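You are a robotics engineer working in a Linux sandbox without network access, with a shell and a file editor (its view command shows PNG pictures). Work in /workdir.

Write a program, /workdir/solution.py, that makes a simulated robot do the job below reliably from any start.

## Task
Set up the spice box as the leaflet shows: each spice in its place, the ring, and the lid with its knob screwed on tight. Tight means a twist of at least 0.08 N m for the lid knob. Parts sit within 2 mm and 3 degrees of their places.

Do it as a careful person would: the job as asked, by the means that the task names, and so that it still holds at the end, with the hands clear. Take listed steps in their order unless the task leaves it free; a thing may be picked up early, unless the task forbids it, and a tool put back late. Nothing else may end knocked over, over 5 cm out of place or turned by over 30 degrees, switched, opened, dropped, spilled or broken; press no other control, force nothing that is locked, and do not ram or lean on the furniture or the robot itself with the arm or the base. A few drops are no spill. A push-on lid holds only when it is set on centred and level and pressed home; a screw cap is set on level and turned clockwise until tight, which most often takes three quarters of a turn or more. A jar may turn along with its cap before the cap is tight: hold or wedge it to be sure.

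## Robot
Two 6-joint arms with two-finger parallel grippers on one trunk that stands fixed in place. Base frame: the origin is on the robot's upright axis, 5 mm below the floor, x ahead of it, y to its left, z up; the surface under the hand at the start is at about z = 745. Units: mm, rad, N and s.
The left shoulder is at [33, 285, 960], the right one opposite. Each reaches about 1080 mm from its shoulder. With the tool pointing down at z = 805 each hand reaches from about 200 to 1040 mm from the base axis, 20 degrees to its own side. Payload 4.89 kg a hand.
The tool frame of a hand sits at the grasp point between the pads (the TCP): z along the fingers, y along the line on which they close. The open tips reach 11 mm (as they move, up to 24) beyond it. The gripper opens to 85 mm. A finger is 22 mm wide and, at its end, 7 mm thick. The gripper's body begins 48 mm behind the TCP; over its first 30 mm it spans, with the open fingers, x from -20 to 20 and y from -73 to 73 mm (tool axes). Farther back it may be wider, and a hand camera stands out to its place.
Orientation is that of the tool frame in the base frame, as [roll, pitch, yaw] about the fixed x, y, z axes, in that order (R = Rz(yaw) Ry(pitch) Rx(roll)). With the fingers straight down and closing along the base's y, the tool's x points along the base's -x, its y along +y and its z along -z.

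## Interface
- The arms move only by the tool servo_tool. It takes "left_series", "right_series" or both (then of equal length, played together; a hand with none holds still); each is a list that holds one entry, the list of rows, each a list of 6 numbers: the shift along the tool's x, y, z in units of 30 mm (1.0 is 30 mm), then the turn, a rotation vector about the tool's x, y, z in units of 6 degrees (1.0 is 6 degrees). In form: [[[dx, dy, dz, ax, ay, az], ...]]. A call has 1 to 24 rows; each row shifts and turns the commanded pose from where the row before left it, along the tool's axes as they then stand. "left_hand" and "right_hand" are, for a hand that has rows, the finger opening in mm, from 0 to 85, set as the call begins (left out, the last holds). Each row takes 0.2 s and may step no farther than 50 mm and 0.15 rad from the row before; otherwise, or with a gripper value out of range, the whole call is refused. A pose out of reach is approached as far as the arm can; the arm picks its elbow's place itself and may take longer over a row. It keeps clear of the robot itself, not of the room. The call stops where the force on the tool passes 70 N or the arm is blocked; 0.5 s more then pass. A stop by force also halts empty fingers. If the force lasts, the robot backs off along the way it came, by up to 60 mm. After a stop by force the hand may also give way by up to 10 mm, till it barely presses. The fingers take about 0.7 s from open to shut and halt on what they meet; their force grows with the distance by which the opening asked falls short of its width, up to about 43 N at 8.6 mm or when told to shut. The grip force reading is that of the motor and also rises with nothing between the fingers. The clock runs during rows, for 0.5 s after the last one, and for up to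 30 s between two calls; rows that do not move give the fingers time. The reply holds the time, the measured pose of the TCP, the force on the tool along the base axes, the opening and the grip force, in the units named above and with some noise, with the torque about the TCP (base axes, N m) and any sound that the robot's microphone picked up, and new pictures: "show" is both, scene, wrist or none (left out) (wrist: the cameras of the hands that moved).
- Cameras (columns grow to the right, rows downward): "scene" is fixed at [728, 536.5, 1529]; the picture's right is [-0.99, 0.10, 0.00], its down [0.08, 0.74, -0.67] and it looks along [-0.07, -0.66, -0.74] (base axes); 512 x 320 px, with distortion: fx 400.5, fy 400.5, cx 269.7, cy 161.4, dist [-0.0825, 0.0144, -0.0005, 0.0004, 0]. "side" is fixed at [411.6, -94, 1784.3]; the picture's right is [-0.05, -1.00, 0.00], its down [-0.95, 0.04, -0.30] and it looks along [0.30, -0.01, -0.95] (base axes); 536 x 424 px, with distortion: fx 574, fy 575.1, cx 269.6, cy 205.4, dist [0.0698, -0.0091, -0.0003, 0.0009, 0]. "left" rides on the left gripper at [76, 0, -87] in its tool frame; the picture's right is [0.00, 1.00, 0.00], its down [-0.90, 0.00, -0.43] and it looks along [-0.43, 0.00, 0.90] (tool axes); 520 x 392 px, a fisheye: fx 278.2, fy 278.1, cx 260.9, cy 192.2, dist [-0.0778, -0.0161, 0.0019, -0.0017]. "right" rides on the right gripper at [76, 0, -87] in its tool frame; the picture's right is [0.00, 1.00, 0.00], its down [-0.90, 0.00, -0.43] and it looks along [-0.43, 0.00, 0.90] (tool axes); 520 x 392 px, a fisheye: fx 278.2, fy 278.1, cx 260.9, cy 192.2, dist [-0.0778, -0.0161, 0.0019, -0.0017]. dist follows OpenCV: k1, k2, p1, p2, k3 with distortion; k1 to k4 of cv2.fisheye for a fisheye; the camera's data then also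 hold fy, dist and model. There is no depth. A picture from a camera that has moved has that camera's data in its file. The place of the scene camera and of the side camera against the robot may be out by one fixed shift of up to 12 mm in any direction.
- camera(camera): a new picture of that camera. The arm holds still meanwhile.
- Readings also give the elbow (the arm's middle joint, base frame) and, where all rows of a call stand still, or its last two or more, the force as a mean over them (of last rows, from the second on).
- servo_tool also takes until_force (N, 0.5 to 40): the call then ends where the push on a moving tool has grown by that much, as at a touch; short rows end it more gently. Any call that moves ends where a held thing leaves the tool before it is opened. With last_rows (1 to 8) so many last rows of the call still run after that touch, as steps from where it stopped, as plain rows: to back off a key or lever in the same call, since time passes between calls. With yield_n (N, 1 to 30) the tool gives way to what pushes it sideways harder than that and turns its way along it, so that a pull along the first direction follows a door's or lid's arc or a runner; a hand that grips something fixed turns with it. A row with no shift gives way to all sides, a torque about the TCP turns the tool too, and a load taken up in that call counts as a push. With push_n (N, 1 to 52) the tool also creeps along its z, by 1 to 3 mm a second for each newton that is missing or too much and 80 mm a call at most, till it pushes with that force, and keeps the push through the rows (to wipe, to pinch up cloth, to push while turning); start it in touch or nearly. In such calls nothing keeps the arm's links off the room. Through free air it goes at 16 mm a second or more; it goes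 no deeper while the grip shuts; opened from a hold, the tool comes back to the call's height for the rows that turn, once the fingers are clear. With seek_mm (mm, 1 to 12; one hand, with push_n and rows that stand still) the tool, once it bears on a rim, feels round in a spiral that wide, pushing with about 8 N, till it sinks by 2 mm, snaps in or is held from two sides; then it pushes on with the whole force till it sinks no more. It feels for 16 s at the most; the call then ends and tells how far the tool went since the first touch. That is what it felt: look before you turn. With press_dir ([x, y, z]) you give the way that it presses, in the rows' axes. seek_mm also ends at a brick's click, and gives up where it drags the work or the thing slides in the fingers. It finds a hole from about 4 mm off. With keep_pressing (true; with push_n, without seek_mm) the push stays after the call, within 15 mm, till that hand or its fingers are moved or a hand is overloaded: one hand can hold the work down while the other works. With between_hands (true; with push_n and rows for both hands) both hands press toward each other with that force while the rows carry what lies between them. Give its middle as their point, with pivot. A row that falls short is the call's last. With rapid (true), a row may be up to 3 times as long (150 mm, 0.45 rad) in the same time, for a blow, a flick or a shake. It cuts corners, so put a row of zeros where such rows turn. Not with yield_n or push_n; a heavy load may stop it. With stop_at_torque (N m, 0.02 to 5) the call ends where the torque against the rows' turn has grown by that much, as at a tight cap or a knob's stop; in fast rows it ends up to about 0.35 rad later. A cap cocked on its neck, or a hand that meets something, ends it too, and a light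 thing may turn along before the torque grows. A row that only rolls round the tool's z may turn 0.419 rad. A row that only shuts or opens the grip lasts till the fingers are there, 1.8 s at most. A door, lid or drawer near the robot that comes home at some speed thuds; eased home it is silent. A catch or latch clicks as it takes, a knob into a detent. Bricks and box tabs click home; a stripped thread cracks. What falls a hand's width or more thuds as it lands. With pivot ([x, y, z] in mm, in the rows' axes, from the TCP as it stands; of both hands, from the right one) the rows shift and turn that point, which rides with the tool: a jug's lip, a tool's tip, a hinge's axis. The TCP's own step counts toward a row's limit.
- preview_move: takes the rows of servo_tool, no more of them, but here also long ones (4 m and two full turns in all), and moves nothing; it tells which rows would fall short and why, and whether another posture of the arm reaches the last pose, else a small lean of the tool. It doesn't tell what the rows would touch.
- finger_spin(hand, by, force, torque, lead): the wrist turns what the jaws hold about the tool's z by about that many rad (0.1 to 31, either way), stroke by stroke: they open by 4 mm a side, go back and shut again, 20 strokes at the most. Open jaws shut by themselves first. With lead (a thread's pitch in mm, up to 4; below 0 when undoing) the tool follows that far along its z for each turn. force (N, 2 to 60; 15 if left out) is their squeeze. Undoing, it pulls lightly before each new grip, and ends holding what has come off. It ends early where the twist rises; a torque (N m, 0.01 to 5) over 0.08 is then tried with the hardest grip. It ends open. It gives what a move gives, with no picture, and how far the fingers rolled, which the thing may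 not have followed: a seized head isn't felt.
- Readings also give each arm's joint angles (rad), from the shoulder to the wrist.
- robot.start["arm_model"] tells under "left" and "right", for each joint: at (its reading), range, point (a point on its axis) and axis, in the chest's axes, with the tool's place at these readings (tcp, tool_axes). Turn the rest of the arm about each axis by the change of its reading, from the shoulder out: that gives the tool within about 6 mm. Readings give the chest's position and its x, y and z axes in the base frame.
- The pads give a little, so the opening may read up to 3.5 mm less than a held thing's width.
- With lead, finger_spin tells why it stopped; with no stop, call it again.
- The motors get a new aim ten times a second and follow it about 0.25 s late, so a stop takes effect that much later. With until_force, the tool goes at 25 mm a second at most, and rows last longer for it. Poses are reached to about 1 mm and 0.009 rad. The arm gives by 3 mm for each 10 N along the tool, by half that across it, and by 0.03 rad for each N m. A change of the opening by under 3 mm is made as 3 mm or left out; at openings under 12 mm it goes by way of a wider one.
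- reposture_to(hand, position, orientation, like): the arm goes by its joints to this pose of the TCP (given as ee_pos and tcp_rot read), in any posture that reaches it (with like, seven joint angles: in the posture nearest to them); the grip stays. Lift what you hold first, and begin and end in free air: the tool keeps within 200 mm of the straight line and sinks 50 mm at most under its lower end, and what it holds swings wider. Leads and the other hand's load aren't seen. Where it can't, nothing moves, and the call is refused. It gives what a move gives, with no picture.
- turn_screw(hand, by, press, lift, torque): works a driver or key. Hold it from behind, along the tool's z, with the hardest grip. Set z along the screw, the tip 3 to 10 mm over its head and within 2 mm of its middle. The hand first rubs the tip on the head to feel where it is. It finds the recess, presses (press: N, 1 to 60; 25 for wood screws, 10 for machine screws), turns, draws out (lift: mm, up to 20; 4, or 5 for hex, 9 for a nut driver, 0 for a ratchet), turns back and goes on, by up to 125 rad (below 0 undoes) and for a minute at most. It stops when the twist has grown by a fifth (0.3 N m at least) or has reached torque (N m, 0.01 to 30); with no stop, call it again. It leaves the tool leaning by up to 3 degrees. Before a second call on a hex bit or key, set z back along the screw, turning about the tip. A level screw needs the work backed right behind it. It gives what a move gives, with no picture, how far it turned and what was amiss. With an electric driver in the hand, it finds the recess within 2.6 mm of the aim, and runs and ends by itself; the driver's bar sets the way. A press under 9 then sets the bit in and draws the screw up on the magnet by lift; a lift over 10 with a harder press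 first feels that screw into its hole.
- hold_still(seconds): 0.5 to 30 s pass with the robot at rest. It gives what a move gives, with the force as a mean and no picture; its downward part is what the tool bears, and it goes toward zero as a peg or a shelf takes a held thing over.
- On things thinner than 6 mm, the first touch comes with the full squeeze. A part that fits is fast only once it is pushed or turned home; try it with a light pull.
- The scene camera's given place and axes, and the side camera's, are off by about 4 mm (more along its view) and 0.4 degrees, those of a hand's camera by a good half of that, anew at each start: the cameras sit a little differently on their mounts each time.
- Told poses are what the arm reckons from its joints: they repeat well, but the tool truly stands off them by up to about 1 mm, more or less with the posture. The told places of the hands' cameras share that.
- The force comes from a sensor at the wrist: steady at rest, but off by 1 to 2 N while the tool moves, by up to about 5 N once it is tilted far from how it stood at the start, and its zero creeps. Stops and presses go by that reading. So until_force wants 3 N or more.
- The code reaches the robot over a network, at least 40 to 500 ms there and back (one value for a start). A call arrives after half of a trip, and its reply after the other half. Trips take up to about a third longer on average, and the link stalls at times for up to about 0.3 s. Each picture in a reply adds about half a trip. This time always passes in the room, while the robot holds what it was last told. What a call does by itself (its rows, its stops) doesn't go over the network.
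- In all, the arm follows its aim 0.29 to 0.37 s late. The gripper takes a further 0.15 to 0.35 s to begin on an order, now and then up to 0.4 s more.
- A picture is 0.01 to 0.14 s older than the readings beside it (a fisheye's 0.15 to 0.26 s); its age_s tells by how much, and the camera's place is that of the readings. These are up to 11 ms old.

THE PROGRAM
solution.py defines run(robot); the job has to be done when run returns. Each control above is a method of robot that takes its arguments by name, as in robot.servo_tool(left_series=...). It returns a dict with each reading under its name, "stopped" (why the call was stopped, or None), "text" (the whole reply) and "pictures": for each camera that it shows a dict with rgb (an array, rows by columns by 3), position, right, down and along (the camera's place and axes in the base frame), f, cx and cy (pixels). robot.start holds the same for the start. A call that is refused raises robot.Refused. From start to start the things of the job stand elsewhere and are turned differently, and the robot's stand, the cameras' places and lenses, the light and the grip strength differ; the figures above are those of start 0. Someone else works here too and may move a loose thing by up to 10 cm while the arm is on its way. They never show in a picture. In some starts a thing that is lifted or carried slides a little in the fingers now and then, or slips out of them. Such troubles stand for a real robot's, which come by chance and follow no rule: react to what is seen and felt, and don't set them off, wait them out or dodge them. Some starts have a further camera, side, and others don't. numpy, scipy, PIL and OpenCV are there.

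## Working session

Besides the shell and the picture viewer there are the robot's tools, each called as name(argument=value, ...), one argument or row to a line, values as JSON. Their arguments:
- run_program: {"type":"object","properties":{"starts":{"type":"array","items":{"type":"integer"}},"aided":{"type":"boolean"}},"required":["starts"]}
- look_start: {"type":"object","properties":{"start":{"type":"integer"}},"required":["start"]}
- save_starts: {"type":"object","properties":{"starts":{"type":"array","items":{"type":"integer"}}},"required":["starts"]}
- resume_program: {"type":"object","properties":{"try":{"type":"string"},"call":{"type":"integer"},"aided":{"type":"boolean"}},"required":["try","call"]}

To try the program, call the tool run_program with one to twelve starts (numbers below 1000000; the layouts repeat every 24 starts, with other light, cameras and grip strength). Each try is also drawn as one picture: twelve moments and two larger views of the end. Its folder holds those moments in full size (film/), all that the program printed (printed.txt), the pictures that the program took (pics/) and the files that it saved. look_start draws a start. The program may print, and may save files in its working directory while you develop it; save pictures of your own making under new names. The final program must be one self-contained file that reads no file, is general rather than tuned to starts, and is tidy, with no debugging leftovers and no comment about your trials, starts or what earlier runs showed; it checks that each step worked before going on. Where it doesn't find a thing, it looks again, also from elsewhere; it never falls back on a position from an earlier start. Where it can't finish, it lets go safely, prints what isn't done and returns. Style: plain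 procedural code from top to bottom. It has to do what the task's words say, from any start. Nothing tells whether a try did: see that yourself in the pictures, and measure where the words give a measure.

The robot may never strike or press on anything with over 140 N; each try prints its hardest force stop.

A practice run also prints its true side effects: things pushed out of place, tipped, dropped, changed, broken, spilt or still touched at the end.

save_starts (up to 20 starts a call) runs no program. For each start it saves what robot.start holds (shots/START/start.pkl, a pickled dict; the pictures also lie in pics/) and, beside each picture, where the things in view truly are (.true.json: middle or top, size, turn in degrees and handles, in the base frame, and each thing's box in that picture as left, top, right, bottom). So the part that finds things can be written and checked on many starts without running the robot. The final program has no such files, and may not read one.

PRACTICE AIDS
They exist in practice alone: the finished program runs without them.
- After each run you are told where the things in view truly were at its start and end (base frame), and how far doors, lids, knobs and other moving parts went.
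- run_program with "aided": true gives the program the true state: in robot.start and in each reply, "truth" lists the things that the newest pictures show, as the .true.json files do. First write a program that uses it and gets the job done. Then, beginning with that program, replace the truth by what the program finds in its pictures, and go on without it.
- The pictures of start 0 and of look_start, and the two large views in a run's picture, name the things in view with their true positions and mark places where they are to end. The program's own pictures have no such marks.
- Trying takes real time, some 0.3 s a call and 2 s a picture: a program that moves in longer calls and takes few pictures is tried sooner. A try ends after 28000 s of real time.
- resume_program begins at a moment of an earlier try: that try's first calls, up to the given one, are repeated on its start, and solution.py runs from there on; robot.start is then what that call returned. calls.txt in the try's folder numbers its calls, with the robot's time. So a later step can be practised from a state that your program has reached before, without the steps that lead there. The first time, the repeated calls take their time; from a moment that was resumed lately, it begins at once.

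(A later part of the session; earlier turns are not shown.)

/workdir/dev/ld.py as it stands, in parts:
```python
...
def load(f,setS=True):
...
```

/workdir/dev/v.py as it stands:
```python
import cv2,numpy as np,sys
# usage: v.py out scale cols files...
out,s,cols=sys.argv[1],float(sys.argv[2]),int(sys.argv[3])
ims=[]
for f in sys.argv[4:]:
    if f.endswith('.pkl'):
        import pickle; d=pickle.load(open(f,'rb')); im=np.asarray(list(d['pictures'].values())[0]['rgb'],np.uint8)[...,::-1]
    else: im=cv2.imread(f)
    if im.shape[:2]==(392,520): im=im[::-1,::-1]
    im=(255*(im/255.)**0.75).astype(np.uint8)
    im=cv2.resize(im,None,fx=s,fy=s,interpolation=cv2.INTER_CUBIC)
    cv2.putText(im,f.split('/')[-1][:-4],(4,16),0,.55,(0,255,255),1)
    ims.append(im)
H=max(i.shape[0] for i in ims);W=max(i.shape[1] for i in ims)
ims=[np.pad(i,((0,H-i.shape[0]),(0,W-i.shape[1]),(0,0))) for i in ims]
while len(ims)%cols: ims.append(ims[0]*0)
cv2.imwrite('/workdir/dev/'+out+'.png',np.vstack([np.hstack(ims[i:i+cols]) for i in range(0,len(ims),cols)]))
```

run_program(
  starts=[89,90,91,92,93,94,95,96,97,98,99,100],
)

```text
start 89: the program ran to its end; ended at 564 s after 314 calls; force stops 0; side effects: none; picture: runs/032_start89/film.png
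truly, at the start (base frame, mm): spice tin middle [715.0, -168.0, 780.0], turned -88.0 degrees; salt cup middle [874.0, 62.0, 773.0], turned 92.0 degrees; turmeric cup middle [865.0, -123.0, 773.0], turned 148.0 degrees; mustard cup middle [889.0, -362.0, 773.0], turned 92.0 degrees; chilli cup middle [901.0, 135.0, 773.0], turned 72.0 degrees; coriander cup middle [892.0, -447.0, 773.0], turned 92.0 degrees; cardamom cup middle [827.0, -12.0, 773.0], turned -77.0 degrees; clove cup middle [886.0, -277.0, 773.0], turned 92.0 degrees; sealing ring middle [668.0, 55.0, 760.0], turned 175.0 degrees; glazed lid middle [724.0, -408.0, 771.0], turned 92.0 degrees; lid knob middle [883.0, -192.0, 768.0], turned 92.0 degrees; napkin middle [797.0, 324.0, 770.0], its own corners [[922.0, 287.0, 745.0], [798.0, 312.0, 745.0], [734.0, 266.0, 745.0], [820.0, 426.0, 747.0]], 20% lying open; spice board middle [767.0, -166.0, 749.0], turned -88.0 degrees; pump cover middle [578.0, 532.0, 757.0], turned 92.0 degrees
truly, at the end (base frame, mm): spice tin middle [716.0, -168.0, 780.0], turned -88.0 degrees; salt cup middle [716.0, -168.0, 777.0], turned 78.0 degrees; turmeric cup middle [779.0, -165.0, 777.0], turned 117.0 degrees; mustard cup middle [746.0, -111.0, 777.0], turned 152.0 degrees; chilli cup middle [681.0, -114.0, 777.0], turned 10.0 degrees; coriander cup middle [652.0, -170.0, 777.0], turned 114.0 degrees; cardamom cup middle [686.0, -224.0, 777.0], turned -17.0 degrees; clove cup middle [750.0, -222.0, 777.0], turned 32.0 degrees; sealing ring middle [717.0, -168.0, 805.0], turned 170.0 degrees; glazed lid middle [717.0, -168.0, 812.0], turned 87.0 degrees; lid knob middle [717.0, -168.0, 830.0], turned 86.0 degrees; pump impeller middle [493.0, 529.0, 760.0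], turned 112.0 degrees; pump cover middle [578.0, 532.0, 757.0], turned 92.0 degrees; bearing ring middle [663.0, 534.0, 749.0], turned 92.0 degrees; spray arm middle [486.0, 728.0, 752.0], turned -88.0 degrees; knurled nut middle [743.0, 537.0, 754.0], turned 92.0 degrees
The spice box is set up.

start 90: the program ran to its end; ended at 654 s after 356 calls; force stops 0; side effects: none; picture: runs/032_start90/film.png
truly, at the start (base frame, mm): spice tin middle [754.0, -170.0, 770.0], turned -88.0 degrees; salt cup middle [913.0, 61.0, 763.0], turned 92.0 degrees; turmeric cup middle [919.0, -109.0, 763.0], turned 92.0 degrees; mustard cup middle [936.0, -382.0, 763.0], turned 176.0 degrees; chilli cup middle [931.0, 160.0, 763.0], turned 149.0 degrees; coriander cup middle [993.0, -474.0, 760.0], turned -118.0 degrees; cardamom cup middle [916.0, -24.0, 763.0], turned 92.0 degrees; clove cup middle [925.0, -279.0, 763.0], turned 92.0 degrees; sealing ring middle [725.0, 92.0, 750.0], turned 115.0 degrees; glazed lid middle [768.0, -487.0, 760.0], turned -93.0 degrees; lid knob middle [922.0, -194.0, 757.0], turned 92.0 degrees
truly, at the end (base frame, mm): spice tin middle [755.0, -170.0, 770.0], turned -88.0 degrees; salt cup middle [756.0, -169.0, 767.0], turned 54.0 degrees; turmeric cup middle [819.0, -167.0, 767.0], turned 166.0 degrees; mustard cup middle [786.0, -113.0, 767.0], turned -124.0 degrees; chilli cup middle [721.0, -116.0, 767.0], turned 91.0 degrees; coriander cup middle [691.0, -172.0, 767.0], turned -91.0 degrees; cardamom cup middle [725.0, -226.0, 767.0], turned -115.0 degrees; clove cup middle [789.0, -224.0, 767.0], turned 32.0 degrees; sealing ring middle [754.0, -170.0, 795.0], turned 115.0 degrees; glazed lid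 middle [755.0, -170.0, 801.0], turned -90.0 degrees; lid knob middle [755.0, -170.0, 819.0], turned 96.0 degrees; pump impeller middle [524.0, 523.0, 750.0], turned 113.0 degrees; pump cover middle [609.0, 527.0, 747.0], turned 93.0 degrees; bearing ring middle [694.0, 531.0, 739.0], turned 93.0 degrees; spray arm middle [514.0, 723.0, 742.0], turned -87.0 degrees
The spice box is set up.

start 91: the program ran to its end; ended at 559 s after 305 calls; force stops 0; side effects: none; picture: runs/032_start91/film.png
truly, at the start (base frame, mm): spice tin middle [699.0, -123.0, 782.0], turned -91.0 degrees; salt cup middle [871.0, 98.0, 775.0], turned 89.0 degrees; turmeric cup middle [868.0, -72.0, 775.0], turned 89.0 degrees; mustard cup middle [862.0, -327.0, 775.0], turned 89.0 degrees; chilli cup middle [897.0, 194.0, 775.0], turned 13.0 degrees; coriander cup middle [885.0, -419.0, 775.0], turned -18.0 degrees; cardamom cup middle [869.0, 13.0, 775.0], turned 89.0 degrees; clove cup middle [864.0, -242.0, 775.0], turned 89.0 degrees; sealing ring middle [671.0, 137.0, 762.0], turned -101.0 degrees; glazed lid middle [686.0, -422.0, 773.0], turned -9.0 degrees; lid knob middle [857.0, -165.0, 770.0], turned -177.0 degrees
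truly, at the end (base frame, mm): spice tin middle [700.0, -123.0, 782.0], turned -91.0 degrees; salt cup middle [701.0, -123.0, 779.0], turned 95.0 degrees; turmeric cup middle [763.0, -124.0, 779.0], turned 88.0 degrees; mustard cup middle [733.0, -68.0, 779.0], turned 149.0 degrees; chilli cup middle [669.0, -67.0, 779.0], turned -40.0 degrees; coriander cup middle [637.0, -122.0, 779.0], turned -18.0 degrees; cardamom cup middle [667.0, -178.0, 779.0], turned -171.0 degrees; clove cup middle [731.0, -179.0, 779.0], turned 29.0 degrees; sealing ring middle [701.0, -124.0, 807.0], turned -102.0 degrees; glazed lid middle [701.0, -124.0, 814.0], turned -12.0 degrees; lid knob middle [701.0, -124.0, 832.0], turned -179.0 degrees; pump cover middle [601.0, 583.0, 759.0], turned 89.0 degrees; bearing ring middle [686.0, 581.0, 751.0], turned 89.0 degrees
The spice box is set up.

start 92: the program ran to its end; ended at 594 s after 289 calls; force stops 0; side effects: none; picture: runs/032_start92/film.png
truly, at the start (base frame, mm): spice tin middle [704.0, -170.0, 773.0], turned -104.0 degrees; salt cup middle [922.0, 7.0, 766.0], turned 76.0 degrees; turmeric cup middle [880.0, -158.0, 766.0], turned 76.0 degrees; mustard cup middle [816.0, -405.0, 766.0], turned 76.0 degrees; chilli cup middle [933.0, 96.0, 766.0], turned -91.0 degrees; coriander cup middle [780.0, -529.0, 766.0], turned 42.0 degrees; cardamom cup middle [901.0, -76.0, 766.0], turned 76.0 degrees; clove cup middle [837.0, -323.0, 766.0], turned 76.0 degrees; sealing ring middle [744.0, 114.0, 753.0], turned -10.0 degrees; glazed lid middle [629.0, -467.0, 764.0], turned 164.0 degrees; lid knob middle [677.0, -328.0, 761.0], turned -65.0 degrees; spice board middle [754.0, -183.0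, 742.0], turned -104.0 degrees
truly, at the end (base frame, mm): spice tin middle [705.0, -169.0, 773.0], turned -104.0 degrees; salt cup middle [704.0, -169.0, 770.0], turned -5.0 degrees; turmeric cup middle [766.0, -185.0, 770.0], turned 75.0 degrees; mustard cup middle [750.0, -123.0, 770.0], turned 136.0 degrees; chilli cup middle [687.0, -107.0, 770.0], turned 131.0 degrees; coriander cup middle [642.0, -154.0, 770.0], turned 43.0 degrees; cardamom cup middle [660.0, -215.0, 770.0], turned 136.0 degrees; clove cup middle [722.0, -232.0, 770.0], turned 16.0 degrees; sealing ring middle [704.0, -169.0, 798.0], turned -11.0 degrees; glazed lid middle [705.0, -169.0, 805.0], turned 160.0 degrees; lid knob middle [705.0, -169.0, 823.0], turned -68.0 degrees; pump impeller middle [688.0, 561.0, 753.0], turned 96.0 degrees; pump cover middle [770.0, 540.0, 750.0], turned 76.0 degrees
The spice box is set up.

start 93: the program ran to its end; ended at 597 s after 313 calls; force stops 0; side effects: none; picture: runs/032_start93/film.png
truly, at the start (base frame, mm): spice tin middle [659.0, -85.0, 772.0], turned -89.0 degrees; salt cup middle [821.0, 144.0, 765.0], turned 91.0 degrees; turmeric cup middle [825.0, -26.0, 765.0], turned 91.0 degrees; mustard cup middle [700.0, -259.0, 765.0], turned -98.0 degrees; chilli cup middle [800.0, 228.0, 765.0], turned -20.0 degrees; coriander cup middle [824.0, -403.0, 765.0], turned -145.0 degrees; cardamom cup middle [804.0, 57.0, 765.0], turned -16.0 degrees; clove cup middle [805.0, -209.0, 765.0], turned 75.0 degrees; sealing ring middle [626.0, 141.0, 752.0], turned -5.0 degrees; glazed lid middle [658.0, -410.0, 763.0], turned 88.0 degrees; lid knob middle [826.0, -111.0, 760.0], turned 91.0 degrees; napkin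 middle [754.0, 403.0, 761.0], its own corners [[878.0, 363.0, 737.0], [755.0, 392.0, 737.0], [690.0, 347.0, 737.0], [779.0, 505.0, 739.0]], 20% lying open; spice board middle [711.0, -83.0, 741.0], turned -89.0 degrees; spice box leaflet middle [972.0, -78.0, 869.0], turned -89.0 degrees; knurled nut middle [705.0, 618.0, 746.0], turned 91.0 degrees; bearing ring middle [625.0, 617.0, 741.0], turned 91.0 degrees
truly, at the end (base frame, mm): spice tin middle [659.0, -84.0, 772.0], turned -89.0 degrees; salt cup middle [660.0, -83.0, 769.0], turned 65.0 degrees; turmeric cup middle [724.0, -82.0, 769.0], turned 90.0 degrees; mustard cup middle [690.0, -28.0, 769.0], turned -38.0 degrees; chilli cup middle [626.0, -29.0, 769.0], turned -36.0 degrees; coriander cup middle [596.0, -85.0, 769.0], turned -145.0 degrees; cardamom cup middle [629.0, -140.0, 769.0], turned 44.0 degrees; clove cup middle [693.0, -139.0, 769.0], turned 15.0 degrees; sealing ring middle [659.0, -83.0, 797.0], turned -22.0 degrees; glazed lid middle [660.0, -84.0, 804.0], turned 83.0 degrees; lid knob middle [660.0, -84.0, 822.0], turned 86.0 degrees; pump impeller middle [455.0, 615.0, 752.0], turned 111.0 degrees; pump cover middle [540.0, 616.0, 749.0], turned 91.0 degrees; napkin middle [754.0, 403.0, 761.0], its own corners [[878.0, 363.0, 737.0], [755.0, 392.0, 737.0], [690.0, 347.0, 737.0], [779.0, 505.0, 739.0]], 20% lying open; knurled nut middle [705.0, 618.0, 746.0], turned 91.0 degrees
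The spice box is set up.

start 94: the program ran to its end; ended at 514 s after 274 calls; force stops 0; side effects: none; picture: runs/032_start94/film.png
truly, at the start (base frame, mm): spice tin middle [667.0, -215.0, 783.0], turned -91.0 degrees; salt cup middle [838.0, 7.0, 776.0], turned 89.0 degrees; turmeric cup middle [835.0, -163.0, 776.0], turned 89.0 degrees; mustard cup middle [831.0, -418.0, 776.0], turned 89.0 degrees; chilli cup middle [898.0, 105.0, 774.0], turned -7.0 degrees; coriander cup middle [847.0, -532.0, 776.0], turned -75.0 degrees; cardamom cup middle [836.0, -78.0, 776.0], turned 89.0 degrees; clove cup middle [833.0, -333.0, 776.0], turned 89.0 degrees; sealing ring middle [663.0, 49.0, 763.0], turned -56.0 degrees; glazed lid middle [664.0, -455.0, 774.0], turned 89.0 degrees; lid knob middle [831.0, -227.0, 771.0], turned 61.0 degrees; spice board middle [719.0, -216.0, 752.0], turned -91.0 degrees; napkin middle [773.0, 272.0, 772.0], its own corners [[896.0, 229.0, 748.0], [774.0, 260.0, 748.0], [707.0, 218.0, 748.0], [801.0, 373.0, 750.0]], 20% lying open
truly, at the end (base frame, mm): spice tin middle [668.0, -215.0, 783.0], turned -91.0 degrees; salt cup middle [668.0, -214.0, 780.0], turned 89.0 degrees; turmeric cup middle [731.0, -216.0, 780.0], turned 56.0 degrees; mustard cup middle [701.0, -160.0, 780.0], turned 149.0 degrees; chilli cup middle [636.0, -159.0, 780.0], turned -26.0 degrees; coriander cup middle [604.0, -214.0, 780.0], turned -74.0 degrees; cardamom cup middle [636.0, -270.0, 780.0], turned 149.0 degrees; clove cup middle [699.0, -271.0, 780.0], turned 30.0 degrees; sealing ring middle [668.0, -215.0, 808.0], turned -58.0 degrees; glazed lid middle [668.0, -215.0, 815.0], turned 90.0 degrees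; lid knob middle [668.0, -215.0, 833.0], turned 62.0 degrees; pump impeller middle [480.0, 492.0, 763.0], turned 109.0 degrees; pump cover middle [565.0, 490.0, 760.0], turned 89.0 degrees; bearing ring middle [650.0, 489.0, 752.0], turned 89.0 degrees; spray arm middle [483.0, 692.0, 755.0], turned -91.0 degrees; knurled nut middle [730.0, 488.0, 757.0], turned 89.0 degrees
The spice box is set up.

start 95: the program ran to its end; ended at 692 s after 345 calls; force stops 0; side effects: none; picture: runs/032_start95/film.png
truly, at the start (base frame, mm): spice tin middle [715.0, -22.0, 784.0], turned -79.0 degrees; salt cup middle [834.0, 232.0, 777.0], turned 101.0 degrees; turmeric cup middle [880.0, 37.0, 777.0], turned 94.0 degrees; mustard cup middle [918.0, -185.0, 777.0], turned 101.0 degrees; chilli cup middle [806.0, 329.0, 777.0], turned 142.0 degrees; coriander cup middle [935.0, -268.0, 777.0], turned 101.0 degrees; cardamom cup middle [851.0, 148.0, 777.0], turned 101.0 degrees; clove cup middle [901.0, -102.0, 777.0], turned 101.0 degrees; sealing ring middle [608.0, 251.0, 764.0], turned 24.0 degrees; glazed lid middle [771.0, -332.0, 775.0], turned 76.0 degrees; lid knob middle [880.0, -32.0, 772.0], turned -72.0 degrees; spice board middle [766.0, -11.0, 753.0], turned -79.0 degrees; napkin middle [715.0, 477.0, 773.0], its own corners [[844.0, 461.0, 749.0], [718.0, 465.0, 749.0], [662.0, 410.0, 749.0], [721.0, 582.0, 751.0]], 20% lying open
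truly, at the end (base frame, mm): spice tin middle [715.0, -21.0, 784.0], turned -79.0 degrees; salt cup middle [716.0, -21.0, 781.0], turned 101.0 degrees; turmeric cup middle [777.0, -8.0, 781.0], turned 1.0 degrees; mustard cup middle [736.0, 39.0, 781.0], turned -168.0 degrees; chilli cup middle [673.0, 26.0, 781.0], turned -13.0 degrees; coriander cup middle [652.0, -34.0, 781.0], turned 101.0 degrees; cardamom cup middle [695.0, -82.0, 781.0], turned 62.0 degrees; clove cup middle [758.0, -69.0, 781.0], turned 51.0 degrees; sealing ring middle [716.0, -21.0, 809.0], turned 17.0 degrees; glazed lid middle [716.0, -21.0, 816.0], turned 72.0 degrees; lid knob middle [716.0, -21.0, 834.0], turned -75.0 degrees; pump cover middle [465.0, 646.0, 761.0], turned 101.0 degrees; pump impeller middle [382.0, 629.0, 764.0], turned 121.0 degrees; napkin middle [715.0, 477.0, 773.0], its own corners [[844.0, 461.0, 749.0], [718.0, 465.0, 749.0], [662.0, 410.0, 749.0], [721.0, 582.0, 751.0]], 20% lying open
The spice box is set up.

start 96: the program ran to its end; ended at 577 s after 317 calls; force stops 0; side effects: none; picture: runs/032_start96/film.png
truly, at the start (base frame, mm): spice tin middle [717.0, -159.0, 781.0], turned -87.0 degrees; salt cup middle [873.0, 74.0, 774.0], turned 93.0 degrees; turmeric cup middle [863.0, -90.0, 774.0], turned -106.0 degrees; mustard cup middle [894.0, -351.0, 774.0], turned 93.0 degrees; chilli cup middle [869.0, 159.0, 774.0], turned 93.0 degrees; coriander cup middle [963.0, -450.0, 770.0], turned 135.0 degrees; cardamom cup middle [877.0, -11.0, 774.0], turned 93.0 degrees; clove cup middle [889.0, -266.0, 774.0], turned 93.0 degrees; sealing ring middle [690.0, 80.0, 761.0], turned 69.0 degrees; glazed lid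 middle [729.0, -399.0, 771.0], turned 93.0 degrees; lid knob middle [870.0, -192.0, 768.0], turned -14.0 degrees; napkin middle [792.0, 334.0, 770.0], its own corners [[917.0, 299.0, 745.0], [793.0, 322.0, 745.0], [730.0, 275.0, 745.0], [813.0, 437.0, 747.0]], 20% lying open; spice board middle [769.0, -156.0, 750.0], turned -87.0 degrees; pump cover middle [570.0, 539.0, 758.0], turned 93.0 degrees; bearing ring middle [655.0, 543.0, 750.0], turned 93.0 degrees; knurled nut middle [735.0, 547.0, 754.0], turned 93.0 degrees
truly, at the end (base frame, mm): spice tin middle [718.0, -159.0, 781.0], turned -87.0 degrees; salt cup middle [718.0, -159.0, 778.0], turned 90.0 degrees; turmeric cup middle [782.0, -155.0, 778.0], turned -127.0 degrees; mustard cup middle [747.0, -101.0, 778.0], turned 153.0 degrees; chilli cup middle [682.0, -105.0, 778.0], turned 73.0 degrees; coriander cup middle [654.0, -162.0, 778.0], turned 63.0 degrees; cardamom cup middle [689.0, -216.0, 778.0], turned 176.0 degrees; clove cup middle [752.0, -213.0, 778.0], turned 33.0 degrees; sealing ring middle [718.0, -160.0, 806.0], turned 69.0 degrees; glazed lid middle [717.0, -160.0, 812.0], turned 90.0 degrees; lid knob middle [717.0, -160.0, 830.0], turned -17.0 degrees; pump impeller middle [485.0, 535.0, 761.0], turned 113.0 degrees; pump cover middle [570.0, 539.0, 758.0], turned 93.0 degrees; bearing ring middle [655.0, 543.0, 750.0], turned 93.0 degrees; knurled nut middle [735.0, 547.0, 754.0], turned 93.0 degrees; spray arm middle [476.0, 734.0, 753.0], turned -87.0 degrees
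The spice box is set up.

start 97: the program ran to its end; ended at 644 s after 331 calls; force stops 0; side effects: none; picture: runs/032_start97/film.png
truly, at the start (base frame, mm): spice tin middle [702.0, -115.0, 770.0], turned -102.0 degrees; salt cup middle [913.0, 69.0, 763.0], turned 78.0 degrees; turmeric cup middle [877.0, -97.0, 763.0], turned 78.0 degrees; mustard cup middle [822.0, -346.0, 763.0], turned 78.0 degrees; chilli cup middle [932.0, 152.0, 763.0], turned 78.0 degrees; coriander cup middle [821.0, -473.0, 763.0], turned -107.0 degrees; cardamom cup middle [895.0, -14.0, 763.0], turned 78.0 degrees; clove cup middle [840.0, -263.0, 763.0], turned 78.0 degrees; sealing ring middle [756.0, 157.0, 750.0], turned -109.0 degrees; glazed lid middle [650.0, -349.0, 761.0], turned 78.0 degrees; lid knob middle [864.0, -156.0, 758.0], turned -5.0 degrees; spice board middle [752.0, -126.0, 739.0], turned -102.0 degrees
truly, at the end (base frame, mm): spice tin middle [702.0, -115.0, 770.0], turned -102.0 degrees; salt cup middle [703.0, -115.0, 767.0], turned 130.0 degrees; turmeric cup middle [765.0, -128.0, 767.0], turned 37.0 degrees; mustard cup middle [746.0, -67.0, 767.0], turned 138.0 degrees; chilli cup middle [682.0, -54.0, 767.0], turned -70.0 degrees; coriander cup middle [639.0, -102.0, 767.0], turned -107.0 degrees; cardamom cup middle [659.0, -162.0, 767.0], turned -171.0 degrees; clove cup middle [722.0, -176.0, 767.0], turned 17.0 degrees; sealing ring middle [702.0, -115.0, 795.0], turned -109.0 degrees; glazed lid middle [702.0, -116.0, 802.0], turned 80.0 degrees; lid knob middle [702.0, -116.0, 820.0], turned -2.0 degrees; pump impeller middle [647.0, 596.0, 750.0], turned 98.0 degrees; pump cover middle [730.0, 579.0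, 747.0], turned 78.0 degrees
The spice box is set up.

start 98: the program ran to its end; ended at 511 s after 284 calls; force stops 0; side effects: none; picture: runs/032_start98/film.png
truly, at the start (base frame, mm): spice tin middle [652.0, -285.0, 775.0], turned -104.0 degrees; salt cup middle [947.0, -44.0, 765.0], turned -117.0 degrees; turmeric cup middle [827.0, -271.0, 768.0], turned 76.0 degrees; mustard cup middle [767.0, -518.0, 768.0], turned 76.0 degrees; chilli cup middle [871.0, -14.0, 768.0], turned 77.0 degrees; coriander cup middle [722.0, -605.0, 768.0], turned -7.0 degrees; cardamom cup middle [848.0, -188.0, 768.0], turned 76.0 degrees; clove cup middle [787.0, -436.0, 768.0], turned 76.0 degrees; sealing ring middle [709.0, -51.0, 755.0], turned 76.0 degrees; glazed lid middle [595.0, -518.0, 766.0], turned 76.0 degrees; lid knob middle [794.0, -376.0, 763.0], turned 162.0 degrees; spice board middle [703.0, -297.0, 744.0], turned -104.0 degrees; napkin middle [862.0, 167.0, 765.0], its own corners [[973.0, 99.0, 740.0], [860.0, 156.0, 740.0], [786.0, 128.0, 740.0], [911.0, 260.0, 742.0]], 20% lying open; pump impeller middle [622.0, 444.0, 755.0], turned 97.0 degrees
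truly, at the end (base frame, mm): spice tin middle [653.0, -284.0, 775.0], turned -104.0 degrees; salt cup middle [653.0, -284.0, 772.0], turned -56.0 degrees; turmeric cup middle [715.0, -299.0, 772.0], turned 76.0 degrees; mustard cup middle [696.0, -238.0, 772.0], turned 137.0 degrees; chilli cup middle [634.0, -222.0, 772.0], turned 23.0 degrees; coriander cup middle [590.0, -269.0, 772.0], turned -7.0 degrees; cardamom cup middle [609.0, -331.0, 772.0], turned 137.0 degrees; clove cup middle [671.0, -346.0, 772.0], turned 47.0 degrees; sealing ring middle [653.0, -284.0, 800.0], turned 76.0 degrees; glazed lid middle [653.0, -284.0, 807.0], turned 82.0 degrees; lid knob middle [653.0, -284.0, 825.0], turned 167.0 degrees; pump impeller middle [622.0, 444.0, 755.0], turned 97.0 degrees; pump cover middle [705.0, 425.0, 752.0], turned 77.0 degrees; spice board middle [703.0, -297.0, 744.0], turned -104.0 degrees; spray arm middle [667.0, 639.0, 747.0], turned -103.0 degrees
The spice box is set up.

start 99: the program ran to its end; ended at 565 s after 290 calls; force stops 0; side effects: none; picture: runs/032_start99/film.png
truly, at the start (base frame, mm): spice tin middle [660.0, -141.0, 773.0], turned -97.0 degrees; salt cup middle [854.0, 62.0, 766.0], turned 83.0 degrees; turmeric cup middle [833.0, -107.0, 766.0], turned 83.0 degrees; mustard cup middle [801.0, -360.0, 766.0], turned 83.0 degrees; chilli cup middle [925.0, 148.0, 763.0], turned 175.0 degrees; coriander cup middle [791.0, -444.0, 766.0], turned 83.0 degrees; cardamom cup middle [843.0, -22.0, 766.0], turned 83.0 degrees; clove cup middle [788.0, -268.0, 766.0], turned -4.0 degrees; sealing ring middle [662.0, 131.0, 753.0], turned 1.0 degrees; glazed lid middle [631.0, -379.0,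 763.0], turned 83.0 degrees; lid knob middle [811.0, -203.0, 760.0], turned -100.0 degrees; spice board middle [712.0, -147.0, 742.0], turned -97.0 degrees; spice box leaflet middle [971.0, -179.0, 869.0], turned -97.0 degrees
truly, at the end (base frame, mm): spice tin middle [661.0, -140.0, 773.0], turned -97.0 degrees; salt cup middle [661.0, -140.0, 770.0], turned 34.0 degrees; turmeric cup middle [724.0, -148.0, 770.0], turned 83.0 degrees; mustard cup middle [700.0, -89.0, 770.0], turned 143.0 degrees; chilli cup middle [636.0, -82.0, 770.0], turned 67.0 degrees; coriander cup middle [597.0, -133.0, 770.0], turned 83.0 degrees; cardamom cup middle [623.0, -191.0, 770.0], turned 144.0 degrees; clove cup middle [687.0, -199.0, 770.0], turned -84.0 degrees; sealing ring middle [660.0, -141.0, 798.0], turned 3.0 degrees; glazed lid middle [661.0, -141.0, 804.0], turned 90.0 degrees; lid knob middle [661.0, -141.0, 822.0], turned -93.0 degrees; pump cover middle [635.0, 572.0, 750.0], turned 83.0 degrees; bearing ring middle [719.0, 562.0, 742.0], turned 83.0 degrees
The spice box is set up.

start 100: the program ran to its end; ended at 486 s after 275 calls; force stops 0; side effects: none; picture: runs/032_start100/film.png
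truly, at the start (base frame, mm): spice tin middle [681.0, -170.0, 784.0], turned -81.0 degrees; salt cup middle [809.0, 79.0, 777.0], turned 99.0 degrees; turmeric cup middle [813.0, -90.0, 777.0], turned 19.0 degrees; mustard cup middle [878.0, -341.0, 777.0], turned 99.0 degrees; chilli cup middle [854.0, 174.0, 775.0], turned -10.0 degrees; coriander cup middle [937.0, -448.0, 777.0], turned 167.0 degrees; cardamom cup middle [800.0, -15.0, 777.0], turned 96.0 degrees; clove cup middle [864.0, -257.0, 777.0], turned 99.0 degrees; sealing ring middle [619.0, 80.0, 764.0], turned 89.0 degrees; glazed lid middle [718.0, -445.0, 774.0], turned 170.0 degrees; lid knob middle [826.0, -185.0, 771.0], turned 123.0 degrees; spice board middle [732.0, -162.0, 753.0], turned -81.0 degrees; napkin middle [704.0, 334.0, 773.0], its own corners [[832.0, 312.0, 749.0], [707.0, 323.0, 749.0], [648.0, 270.0, 749.0], [715.0, 439.0, 751.0]], 20% lying open
truly, at the end (base frame, mm): spice tin middle [681.0, -170.0, 784.0], turned -81.0 degrees; salt cup middle [681.0, -169.0, 781.0], turned 100.0 degrees; turmeric cup middle [744.0, -160.0, 781.0], turned 49.0 degrees; mustard cup middle [704.0, -110.0, 781.0], turned 159.0 degrees; chilli cup middle [640.0, -120.0, 781.0], turned -176.0 degrees; coriander cup middle [618.0, -181.0, 781.0], turned 167.0 degrees; cardamom cup middle [659.0, -230.0, 781.0], turned 155.0 degrees; clove cup middle [722.0, -220.0, 781.0], turned 39.0 degrees; sealing ring middle [682.0, -170.0, 809.0], turned 88.0 degrees; glazed lid middle [682.0, -171.0, 815.0], turned 176.0 degrees; lid knob middle [682.0, -171.0, 834.0], turned 128.0 degrees; knurled nut middle [626.0, 540.0, 757.0], turned 99.0 degrees; napkin middle [704.0, 334.0, 773.0],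 its own corners [[832.0, 312.0, 749.0], [707.0, 323.0, 749.0], [648.0, 270.0, 749.0], [715.0, 439.0, 751.0]], 20% lying open
The spice box is set up.
```

```bash
cd /workdir; ls runs/032_start95; ls runs/032_start95/pics | head -8; ls runs/032_start95/film; head -5 runs/032_start95/calls.txt; cat runs/032_start95/pics/$(ls runs/032_start95/pics | grep json | sed -n 30p); cat dev/tr.py; for d in runs/032_*; do echo $d $(ls $d/pics | grep -c png); done
```

```text
calls.txt
film
film.png
pics
printed.txt
solution.py
000_left.json
000_left.png
000_right.json
000_right.png
000_scene.json
000_scene.png
000_side.json
000_side.png
00_0s.png
01_25s.png
02_73s.png
03_99s.png
04_125s.png
05_163s.png
06_227s.png
07_284s.png
08_358s.png
09_446s.png
10_618s.png
11_692s.png
1 2.0 s servo_tool
2 4.2 s servo_tool
3 4.4 s camera
4 6.7 s servo_tool
5 7.0 s camera
{"position": [533.0, 246.4, 1068.1], "right": [-0.5313, 0.8445, 0.0661], "down": [0.7157, 0.4058, 0.5684], "along": [0.4532, 0.3493, -0.8201], "f": 278.2, "cx": 260.9, "cy": 192.2, "fy": 278.1, "dist": [-0.0778, -0.0161, 0.0019, -0.0017], "model": "fisheye", "age_s": 0.208}import sys,json,glob
sys.path.insert(0,'/workdir/dev')
from ld import *
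from PIL import Image
def loadpng(f,opening=85):
    d=json.load(open(f[:-4]+'.json')); d['rgb']=np.array(Image.open(f).convert('RGB'))
    if 'f' not in d: d['f']=d['fx']
    A=np.array([d['right'],d['down'],d['along']],float).T
    C=np.array([[0,1,0],[-.9,0,-.43],[-.43,0,.9]],float).T; C/=np.linalg.norm(C,axis=0)
    tool=A@C.T; tcp=np.array(d['position'])-tool@[76,0,-87]
    v=make_view(d,tcp,tool,opening,np.zeros(6)); v['tcp']=tcp; return v
if __name__=='__main__':
    g=np.array([*map(float,sys.argv[2:5]),0,0,0])
    for f in sorted(glob.glob(sys.argv[1]+'/pics/*.png'))[4:]:
        v=loadpng(f)
        if np.hypot(*(v['tcp'][:2]-g[:2]))>110: continue
        p=search([v],'tin',[grid(g,(30,30),3,[g[2]])])
        print(f[-13:],v['tcp'].round(),P(p[0]) if p else None, support([v],SKETCH['tin'],p[0][None]) if p else '')
runs/032_start100 81
runs/032_start89 93
runs/032_start90 102
runs/032_start91 87
runs/032_start92 84
runs/032_start93 93
runs/032_start94 81
runs/032_start95 99
runs/032_start96 90
runs/032_start97 96
runs/032_start98 85
runs/032_start99 84
```

View /workdir/runs/032_start95/film.png

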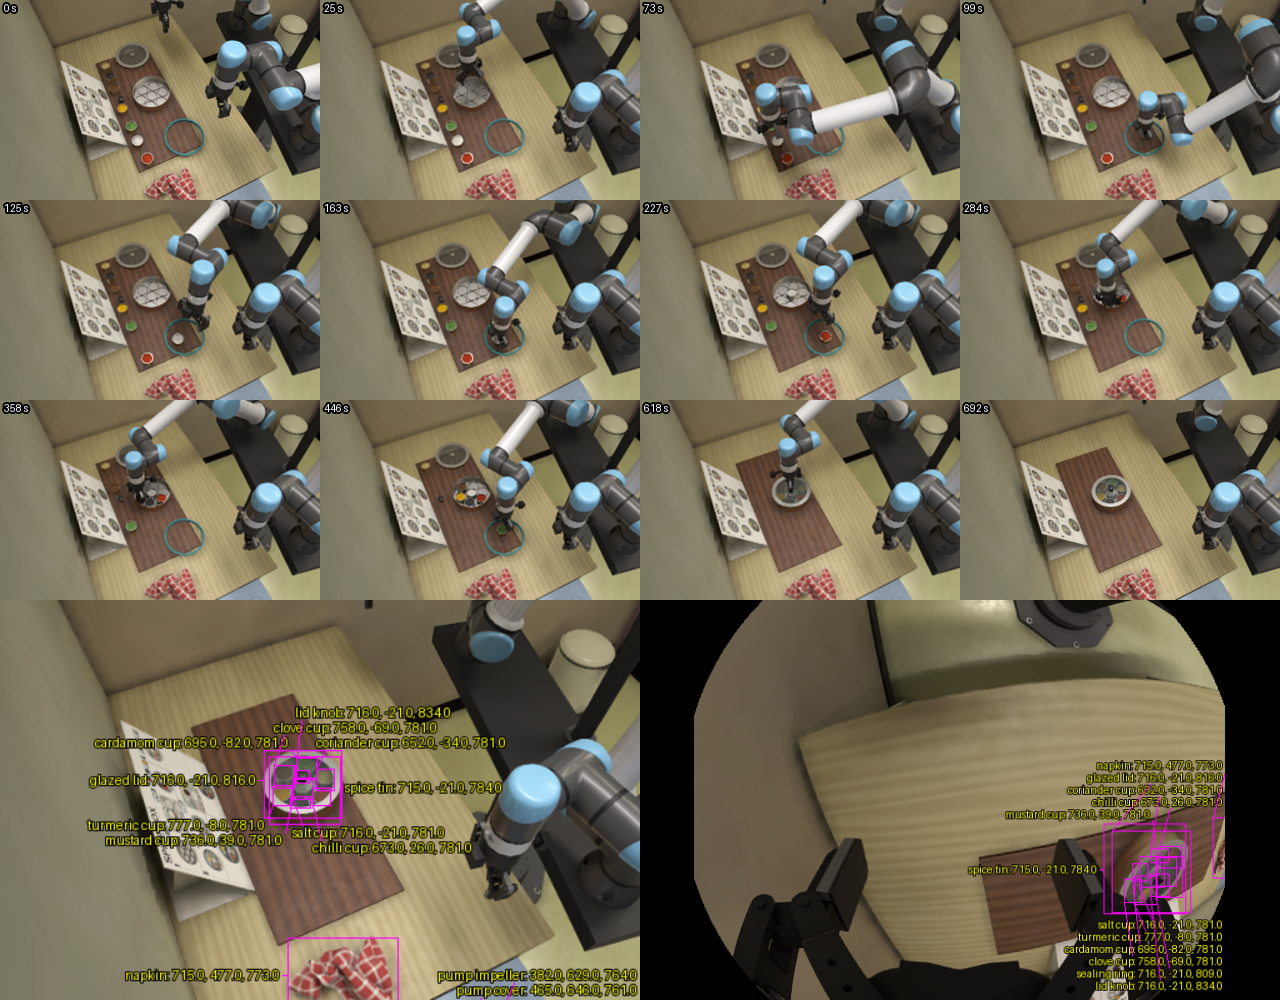

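```bash
cd /workdir; cat > dev/chk32.py <<'E'
import numpy as np
D={
89:(-88,(716,-168,780),[(716,-168,777),(779,-165,777),(746,-111,777),(681,-114,777),(652,-170,777),(686,-224,777),(750,-222,777),(717,-168,805),(717,-168,812),(717,-168,830)]),
90:(-88,(755,-170,770),[(756,-169,767),(819,-167,767),(786,-113,767),(721,-116,767),(691,-172,767),(725,-226,767),(789,-224,767),(754,-170,795),(755,-170,801),(755,-170,819)]),
91:(-91,(700,-123,782),[(701,-123,779),(763,-124,779),(733,-68,779),(669,-67,779),(637,-122,779),(667,-178,779),(731,-179,779),(701,-124,807),(701,-124,814),(701,-124,832)]),
92:(-104,(705,-169,773),[(704,-169,770),(766,-185,770),(750,-123,770),(687,-107,770),(642,-154,770),(660,-215,770),(722,-232,770),(704,-169,798),(705,-169,805),(705,-169,823)]),
93:(-89,(659,-84,772),[(660,-83,769),(724,-82,769),(690,-28,769),(626,-29,769),(596,-85,769),(629,-140,769),(693,-139,769),(659,-83,797),(660,-84,804),(660,-84,822)]),
94:(-91,(668,-215,783),[(668,-214,780),(731,-216,780),(701,-160,780),(636,-159,780),(604,-214,780),(636,-270,780),(699,-271,780),(668,-215,808),(668,-215,815),(668,-215,833)]),
95:(-79,(715,-21,784),[(716,-21,781),(777,-8,781),(736,39,781),(673,26,781),(652,-34,781),(695,-82,781),(758,-69,781),(716,-21,809),(716,-21,816),(716,-21,834)]),
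96:(-87,(718,-159,781),[(718,-159,778),(782,-155,778),(747,-101,778),(682,-105,778),(654,-162,778),(689,-216,778),(752,-213,778),(718,-160,806),(717,-160,812),(717,-160,830)]),
97:(-102,(702,-115,770),[(703,-115,767),(765,-128,767),(746,-67,767),(682,-54,767),(639,-102,767),(659,-162,767),(722,-176,767),(702,-115,795),(702,-116,802),(702,-116,820)]),
98:(-104,(653,-284,775),[(653,-284,772),(715,-299,772),(696,-238,772),(634,-222,772),(590,-269,772),(609,-331,772),(671,-346,772),(653,-284,800),(653,-284,807),(653,-284,825)]),
99:(-97,(661,-140,773),[(661,-140,770),(724,-148,770),(700,-89,770),(636,-82,770),(597,-133,770),(623,-191,770),(687,-199,770),(660,-141,798),(661,-141,804),(661,-141,822)]),
100:(-81,(681,-170,784),[(681,-169,781),(744,-160,781),(704,-110,781),(640,-120,781),(618,-181,781),(659,-230,781),(722,-220,781),(682,-170,809),(682,-171,815),(682,-171,834)]),
}
A=[None,0,60,120,180,-120,-60,None,None,None]
for s,(yaw,t,P) in D.items():
    t=np.array(t,float); e=[];z=[]
    for a,p in zip(A,P):
        g=t[:2]+(0 if a is None else 64*np.array([np.cos(np.radians(a+yaw+90)),np.sin(np.radians(a+yaw+90))]))
        e.append(np.hypot(*(p[:2]-g))); z.append(int(p[2]-t[2]))
    print(s,np.round(e,1),z)
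E
python dev/chk32.py
cat > dev/ev.py <<'E'
# events of an unlogged run from its pictures: prints the picture sequence as letters
import sys,glob,json,numpy as np
C=np.array([[0,1,0],[-.9,0,-.43],[-.43,0,.9]],float).T; C/=np.linalg.norm(C,axis=0)
for d in sys.argv[1:]:
    T=[]
    for f in sorted(glob.glob(d+'/pics/*.json')):
        if '/000_' in f: continue
        j=json.load(open(f)); A=np.array([j['right'],j['down'],j['along']],float).T
        tool=A@C.T; T.append((f.split('/')[-1][:-5],np.array(j['position'])-tool@[76,0,-87],tool))
    lvl=(T[8][1]+210*T[8][2][:,2])[2]-30
    s=''
    for n,tcp,tool in T:
        sv=abs((tcp+210*tool[:,2])[2]-30-lvl)<12
        held=abs(tcp[2]-lvl-125)<1.6
        c='S' if sv else 'h' if held else '.'
        s+=(c if 'right' in n else {'.':',','h':'g','S':'Z'}[c])
    print(d[5:],s)
E
python dev/ev.py runs/032_*
```

```text
89 [0.  1.2 0.5 1.1 0.2 0.5 0.3 1.  1.  1. ] [-3, -3, -3, -3, -3, -3, -3, 25, 32, 50]
90 [1.4 0.8 1.1 0.3 0.2 0.5 0.3 1.  0.  0. ] [-3, -3, -3, -3, -3, -3, -3, 25, 31, 49]
91 [1.  1.  0.1 0.  1.  0.1 0.  1.4 1.4 1.4] [-3, -3, -3, -3, -3, -3, -3, 25, 32, 50]
92 [1.  1.2 0.5 0.6 1.  0.5 1.6 1.  0.  0. ] [-3, -3, -3, -3, -3, -3, -3, 25, 32, 50]
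93 [1.4 1.3 0.  0.1 1.  1.  1.  1.  1.  1. ] [-3, -3, -3, -3, -3, -3, -3, 25, 32, 50]
94 [1.  1.  0.1 1.  0.1 1.  0.  0.  0.  0. ] [-3, -3, -3, -3, -3, -3, -3, 25, 32, 50]
95 [1.  1.1 0.5 1.3 0.8 1.  1.1 1.  1.  1. ] [-3, -3, -3, -3, -3, -3, -3, 25, 32, 50]
96 [0.  0.7 1.  1.2 0.4 0.1 0.9 1.  1.4 1.4] [-3, -3, -3, -3, -3, -3, -3, 25, 31, 49]
97 [1.  0.5 1.3 0.3 0.5 0.6 0.3 0.  1.  1. ] [-3, -3, -3, -3, -3, -3, -3, 25, 32, 50]
98 [0.  0.5 1.5 1.4 1.  1.1 0.6 0.  0.  0. ] [-3, -3, -3, -3, -3, -3, -3, 25, 32, 50]
99 [0.  0.6 0.5 0.9 0.9 0.5 1.  1.4 1.  1. ] [-3, -3, -3, -3, -3, -3, -3, 25, 31, 49]
100 [1.  0.2 0.3 0.8 1.  1.  0.8 1.  1.4 1.4] [-3, -3, -3, -3, -3, -3, -3, 25, 31, 50]
032_start100 SSS.....SSSSSSS..h..,,,,,,,g..h....h....h....h....h....h....h.........h......
032_start89 SSS.....SSSSSSS,,,,,,,,..h..,,g..h....h....h....h....h....SSSSSSS..h....h.........h......
032_start90 ........SSSSSSS,,g,,,,g..h..,,SSSSSSS,,g..h....h....h..h....h....h..h...h...h....h.........h....S.
032_start91 SSS.....SSSSSSS,,g,,,,g..h..,,g..h....h....h....h..,,g..h....h..............hS.....
032_start92 SSS.....SSSSSSS,,,,,,,g.....,,,.......h.........h....h...................h......
032_start93 ........SSSSSSS,,,,,,,,..SSSSSSS..h..,,g..h....h....h....h....h....h....h.........h......
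032_start94 SSS.....SSSSSSS..h..,,,,,,gg..h....h.........h..............h................
032_start95 SSS.....SSSSSSS,,,,,,,g..SSSSSSS..h..,,g..h....h..,,g..h....h..,,g..h....h....h.........h......
032_start96 SSS.....SSSSSSS,,,,,,,g..h..,,g..h....h....h....h....h..h....h..h....h.........h......
032_start97 ........SSSSSSS,,,,,,,SSSSSSS,,,.....,,,.......h........h...,,,............h................
032_start98 SSS.....SSSSSSS.hh..h....SSSSSSS..h....h....h....h....h....h....h.........h......
032_start99 ........SSSSSSS,,,,,,,g..h..,,g..h....h....h....h....h....h....h.........h......
```

```bash
cd /workdir; cat > dev/ev2.py <<'E'
import sys,glob,json,numpy as np
C=np.array([[0,1,0],[-.9,0,-.43],[-.43,0,.9]],float).T; C/=np.linalg.norm(C,axis=0)
def seq(d):
    T=[]
    for f in sorted(glob.glob(d+'/pics/*.json')):
        if '/000_' in f: continue
        j=json.load(open(f)); A=np.array([j['right'],j['down'],j['along']],float).T
        tool=A@C.T; T.append((f[:-5],np.array(j['position'])-tool@[76,0,-87],tool))
    return T
if __name__=='__main__':
  for d in sys.argv[1:]:
    T=seq(d); i=8; out=[]
    tin=T[5][1]+85*T[5][2][:,2]
    at=lambda k,dist: T[k][1]+dist*T[k][2][:,2]
    lvl=at(8,210)[2]
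    while i<len(T):
        h='L' if 'left' in T[i][0] else ''
        if i+6<len(T) and all(abs(at(k,210)[2]-lvl)<14 for k in range(i,i+7)): out.append('SURVEY@%d'%i); i+=7
        elif i+4<len(T) and np.linalg.norm(at(i,110)-at(i+4,110))<25 and T[i][2][:,0]@T[i+4][2][:,0]<-0.5: out.append(h+'cal'); i+=5
        elif i+1<len(T) and np.linalg.norm(T[i][1]+T[i][2]@[0,45,135]-at(i+1,95))<22:
            p=at(i+1,95); out.append(h+('in' if np.hypot(*(p-tin)[:2])<80 else 'look(%d,%d)'%tuple(p[:2]))); i+=2
        else: out.append(h+'held@%d'%i); i+=1
    print(d[9:],' '.join(out).replace(' in ',' in | '),'\n')
E
python dev/ev2.py runs/032_*
```

```text
start100 SURVEY@8 look(810,77) held@17 in | Lcal Llook(861,174) Lheld@27 look(627,103) held@30 in | look(880,-342) held@35 in | look(814,-91) held@40 in | look(864,-257) held@45 in | look(801,-16) held@50 in | look(938,-449) held@55 in | look(620,78) held@60 in | look(719,-446) held@65 in | look(827,-186) held@70 in | in in 

start89 SURVEY@8 Lcal Llook(875,62) Lheld@22 look(697,51) held@25 in | Llook(900,134) Lheld@30 look(697,51) held@33 in | look(890,-363) held@38 in | look(865,-123) held@43 in | look(886,-278) held@48 in | look(827,-13) held@53 in | look(893,-448) SURVEY@58 look(889,-436) held@67 in | look(669,54) held@72 in | look(725,-409) held@77 in | look(885,-192) held@82 in | in in 

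start90 SURVEY@8 Lcal Llook(914,60) Lheld@22 look(739,68) held@25 in | Llook(931,156) SURVEY@30 Llook(873,95) Lheld@39 look(758,89) held@42 in | look(939,-384) held@47 in | look(919,-108) held@52 look(830,-328) held@55 in | look(925,-279) held@60 in | look(916,-24) held@65 look(737,69) held@68 in | look(1001,-475) held@73 look(911,-406) held@76 in | look(726,91) held@81 in | look(769,-487) held@86 in | look(923,-195) held@91 in | in in 

start91 SURVEY@8 Lcal Llook(871,97) Lheld@22 look(699,136) held@25 in | Llook(898,191) Lheld@30 look(698,136) held@33 in | look(861,-327) held@38 in | look(867,-72) held@43 in | look(863,-244) held@48 in | Llook(870,12) Lheld@53 look(832,-26) held@56 in | look(885,-421) held@61 in | look(673,136) held@66 in | look(686,-422) held@71 in | look(858,-167) held@76 in | in in 

start92 SURVEY@8 Lcal Llook(922,7) Lheld@22 look(741,88) held@25 in | Llook(934,95) Lheld@30 look(745,108) held@33 in | look(816,-405) held@38 in | look(879,-157) held@43 in | look(837,-323) held@48 in | look(900,-75) held@53 in | look(781,-530) held@58 in | look(745,114) held@63 in | look(629,-467) held@68 in | look(678,-328) held@73 in | in in 

start93 SURVEY@8 Lcal Llook(823,143) Lheld@22 look(648,135) SURVEY@25 look(606,188) held@34 in | Llook(802,225) Lheld@39 look(648,154) held@42 in | look(702,-259) held@47 in | look(826,-26) held@52 in | look(807,-209) held@57 in | look(806,56) held@62 in | look(825,-404) held@67 in | look(629,141) held@72 in | look(659,-409) held@77 in | look(829,-113) held@82 in | in in 

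start94 SURVEY@8 look(838,7) held@17 in | Lcal Llook(906,103) Lheld@27 look(682,64) held@30 in | look(833,-418) held@35 in | look(836,-162) held@40 in | look(834,-332) held@45 in | look(837,-78) held@50 in | look(848,-532) held@55 in | look(664,48) held@60 in | look(666,-456) held@65 in | look(833,-226) held@70 in | in in 

start95 SURVEY@8 Lcal Llook(836,231) Lheld@22 look(612,244) SURVEY@25 look(647,265) held@34 in | Llook(806,327) Lheld@39 look(607,262) held@42 in | look(919,-186) held@47 in | Llook(880,36) Lheld@52 look(717,-183) held@55 in | look(901,-102) held@60 in | Llook(851,148) Lheld@65 look(615,223) held@68 in | look(935,-269) held@73 in | look(609,250) held@78 in | look(771,-332) held@83 in | look(882,-33) held@88 in | in in 

start96 SURVEY@8 Lcal Llook(873,74) Lheld@22 look(715,80) held@25 in | Llook(868,158) Lheld@30 look(713,100) held@33 in | look(893,-353) held@38 in | look(863,-90) held@43 in | look(889,-267) held@48 in | look(876,-12) held@53 look(842,-53) held@56 in | look(970,-450) held@61 look(902,-451) held@64 in | look(690,79) held@69 in | look(729,-399) held@74 in | look(871,-193) held@79 in | in in 

start97 SURVEY@8 Lcal Llook(914,67) SURVEY@22 Llook(876,101) Lheld@31 look(816,-18) held@34 in | Llook(933,151) Lheld@39 look(665,36) held@42 in | look(821,-346) held@47 in | look(877,-96) held@52 in | look(840,-265) held@57 in | Llook(893,-14) Lheld@62 look(834,-21) held@65 in | look(821,-473) held@70 in | look(756,156) held@75 in | look(651,-350) held@80 in | look(865,-156) held@85 in | in in 

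start98 SURVEY@8 look(954,-47) held@17 look(725,-34) held@20 in | look(871,-16) SURVEY@25 look(883,-66) held@34 in | look(767,-520) held@39 in | look(828,-271) held@44 in | look(786,-436) held@49 in | look(848,-189) held@54 in | look(722,-606) held@59 in | look(710,-52) held@64 in | look(596,-518) held@69 in | look(794,-376) held@74 in | in in 

start99 SURVEY@8 Lcal Llook(855,61) Lheld@22 look(794,43) held@25 in | Llook(931,146) Lheld@30 look(794,44) held@33 in | look(802,-360) held@38 in | look(833,-106) held@43 in | look(789,-268) held@48 in | look(844,-22) held@53 in | look(791,-444) held@58 in | look(663,130) held@63 in | look(633,-380) held@68 in | look(812,-202) held@73 in | in in 
```

```bash
cd /workdir; python - <<'E'
import sys; sys.path.insert(0,'dev')
from ev2 import *
F=[]
for s,i in ((89,58),(90,30),(93,25),(95,25),(97,22),(98,25)):
    d='runs/032_start%d'%s; L=[l.split() for l in open(d+'/calls.txt')]
    cam=[k for k,l in enumerate(L) if l[3]=='camera']
    a,b=cam[i-1],cam[i]
    print(s,'t',L[a][1],'call',L[a][0],[round(float(L[k][1])-float(L[k-1][1]),1) for k in range(a+1,b)])
    T=seq(d); F+=[T[k][0]+'.png' for k in (i-2,i-1,i+8)]
open('dev/fl.txt','w').write(' '.join(F))
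E
python dev/v.py a 0.55 6 $(cat dev/fl.txt)
```

```text
89 t 322.3 call 185 [1.6, 3.8, 1.6, 1.8, 1.5, 2.0, 3.9]
90 t 138.2 call 80 [1.8, 3.7, 1.8, 1.8, 1.9, 3.8, 3.9]
93 t 108.0 call 61 [2.0, 3.8, 1.6, 1.8, 2.1, 2.0]
95 t 112.0 call 61 [1.9, 3.8, 1.9, 1.8, 2.1, 1.7]
97 t 75.6 call 46 [1.6, 3.7, 1.6, 1.9, 2.0, 3.8, 4.2]
98 t 115.7 call 67 [2.1, 3.2, 0.9, 1.2, 1.9, 2.2]
```

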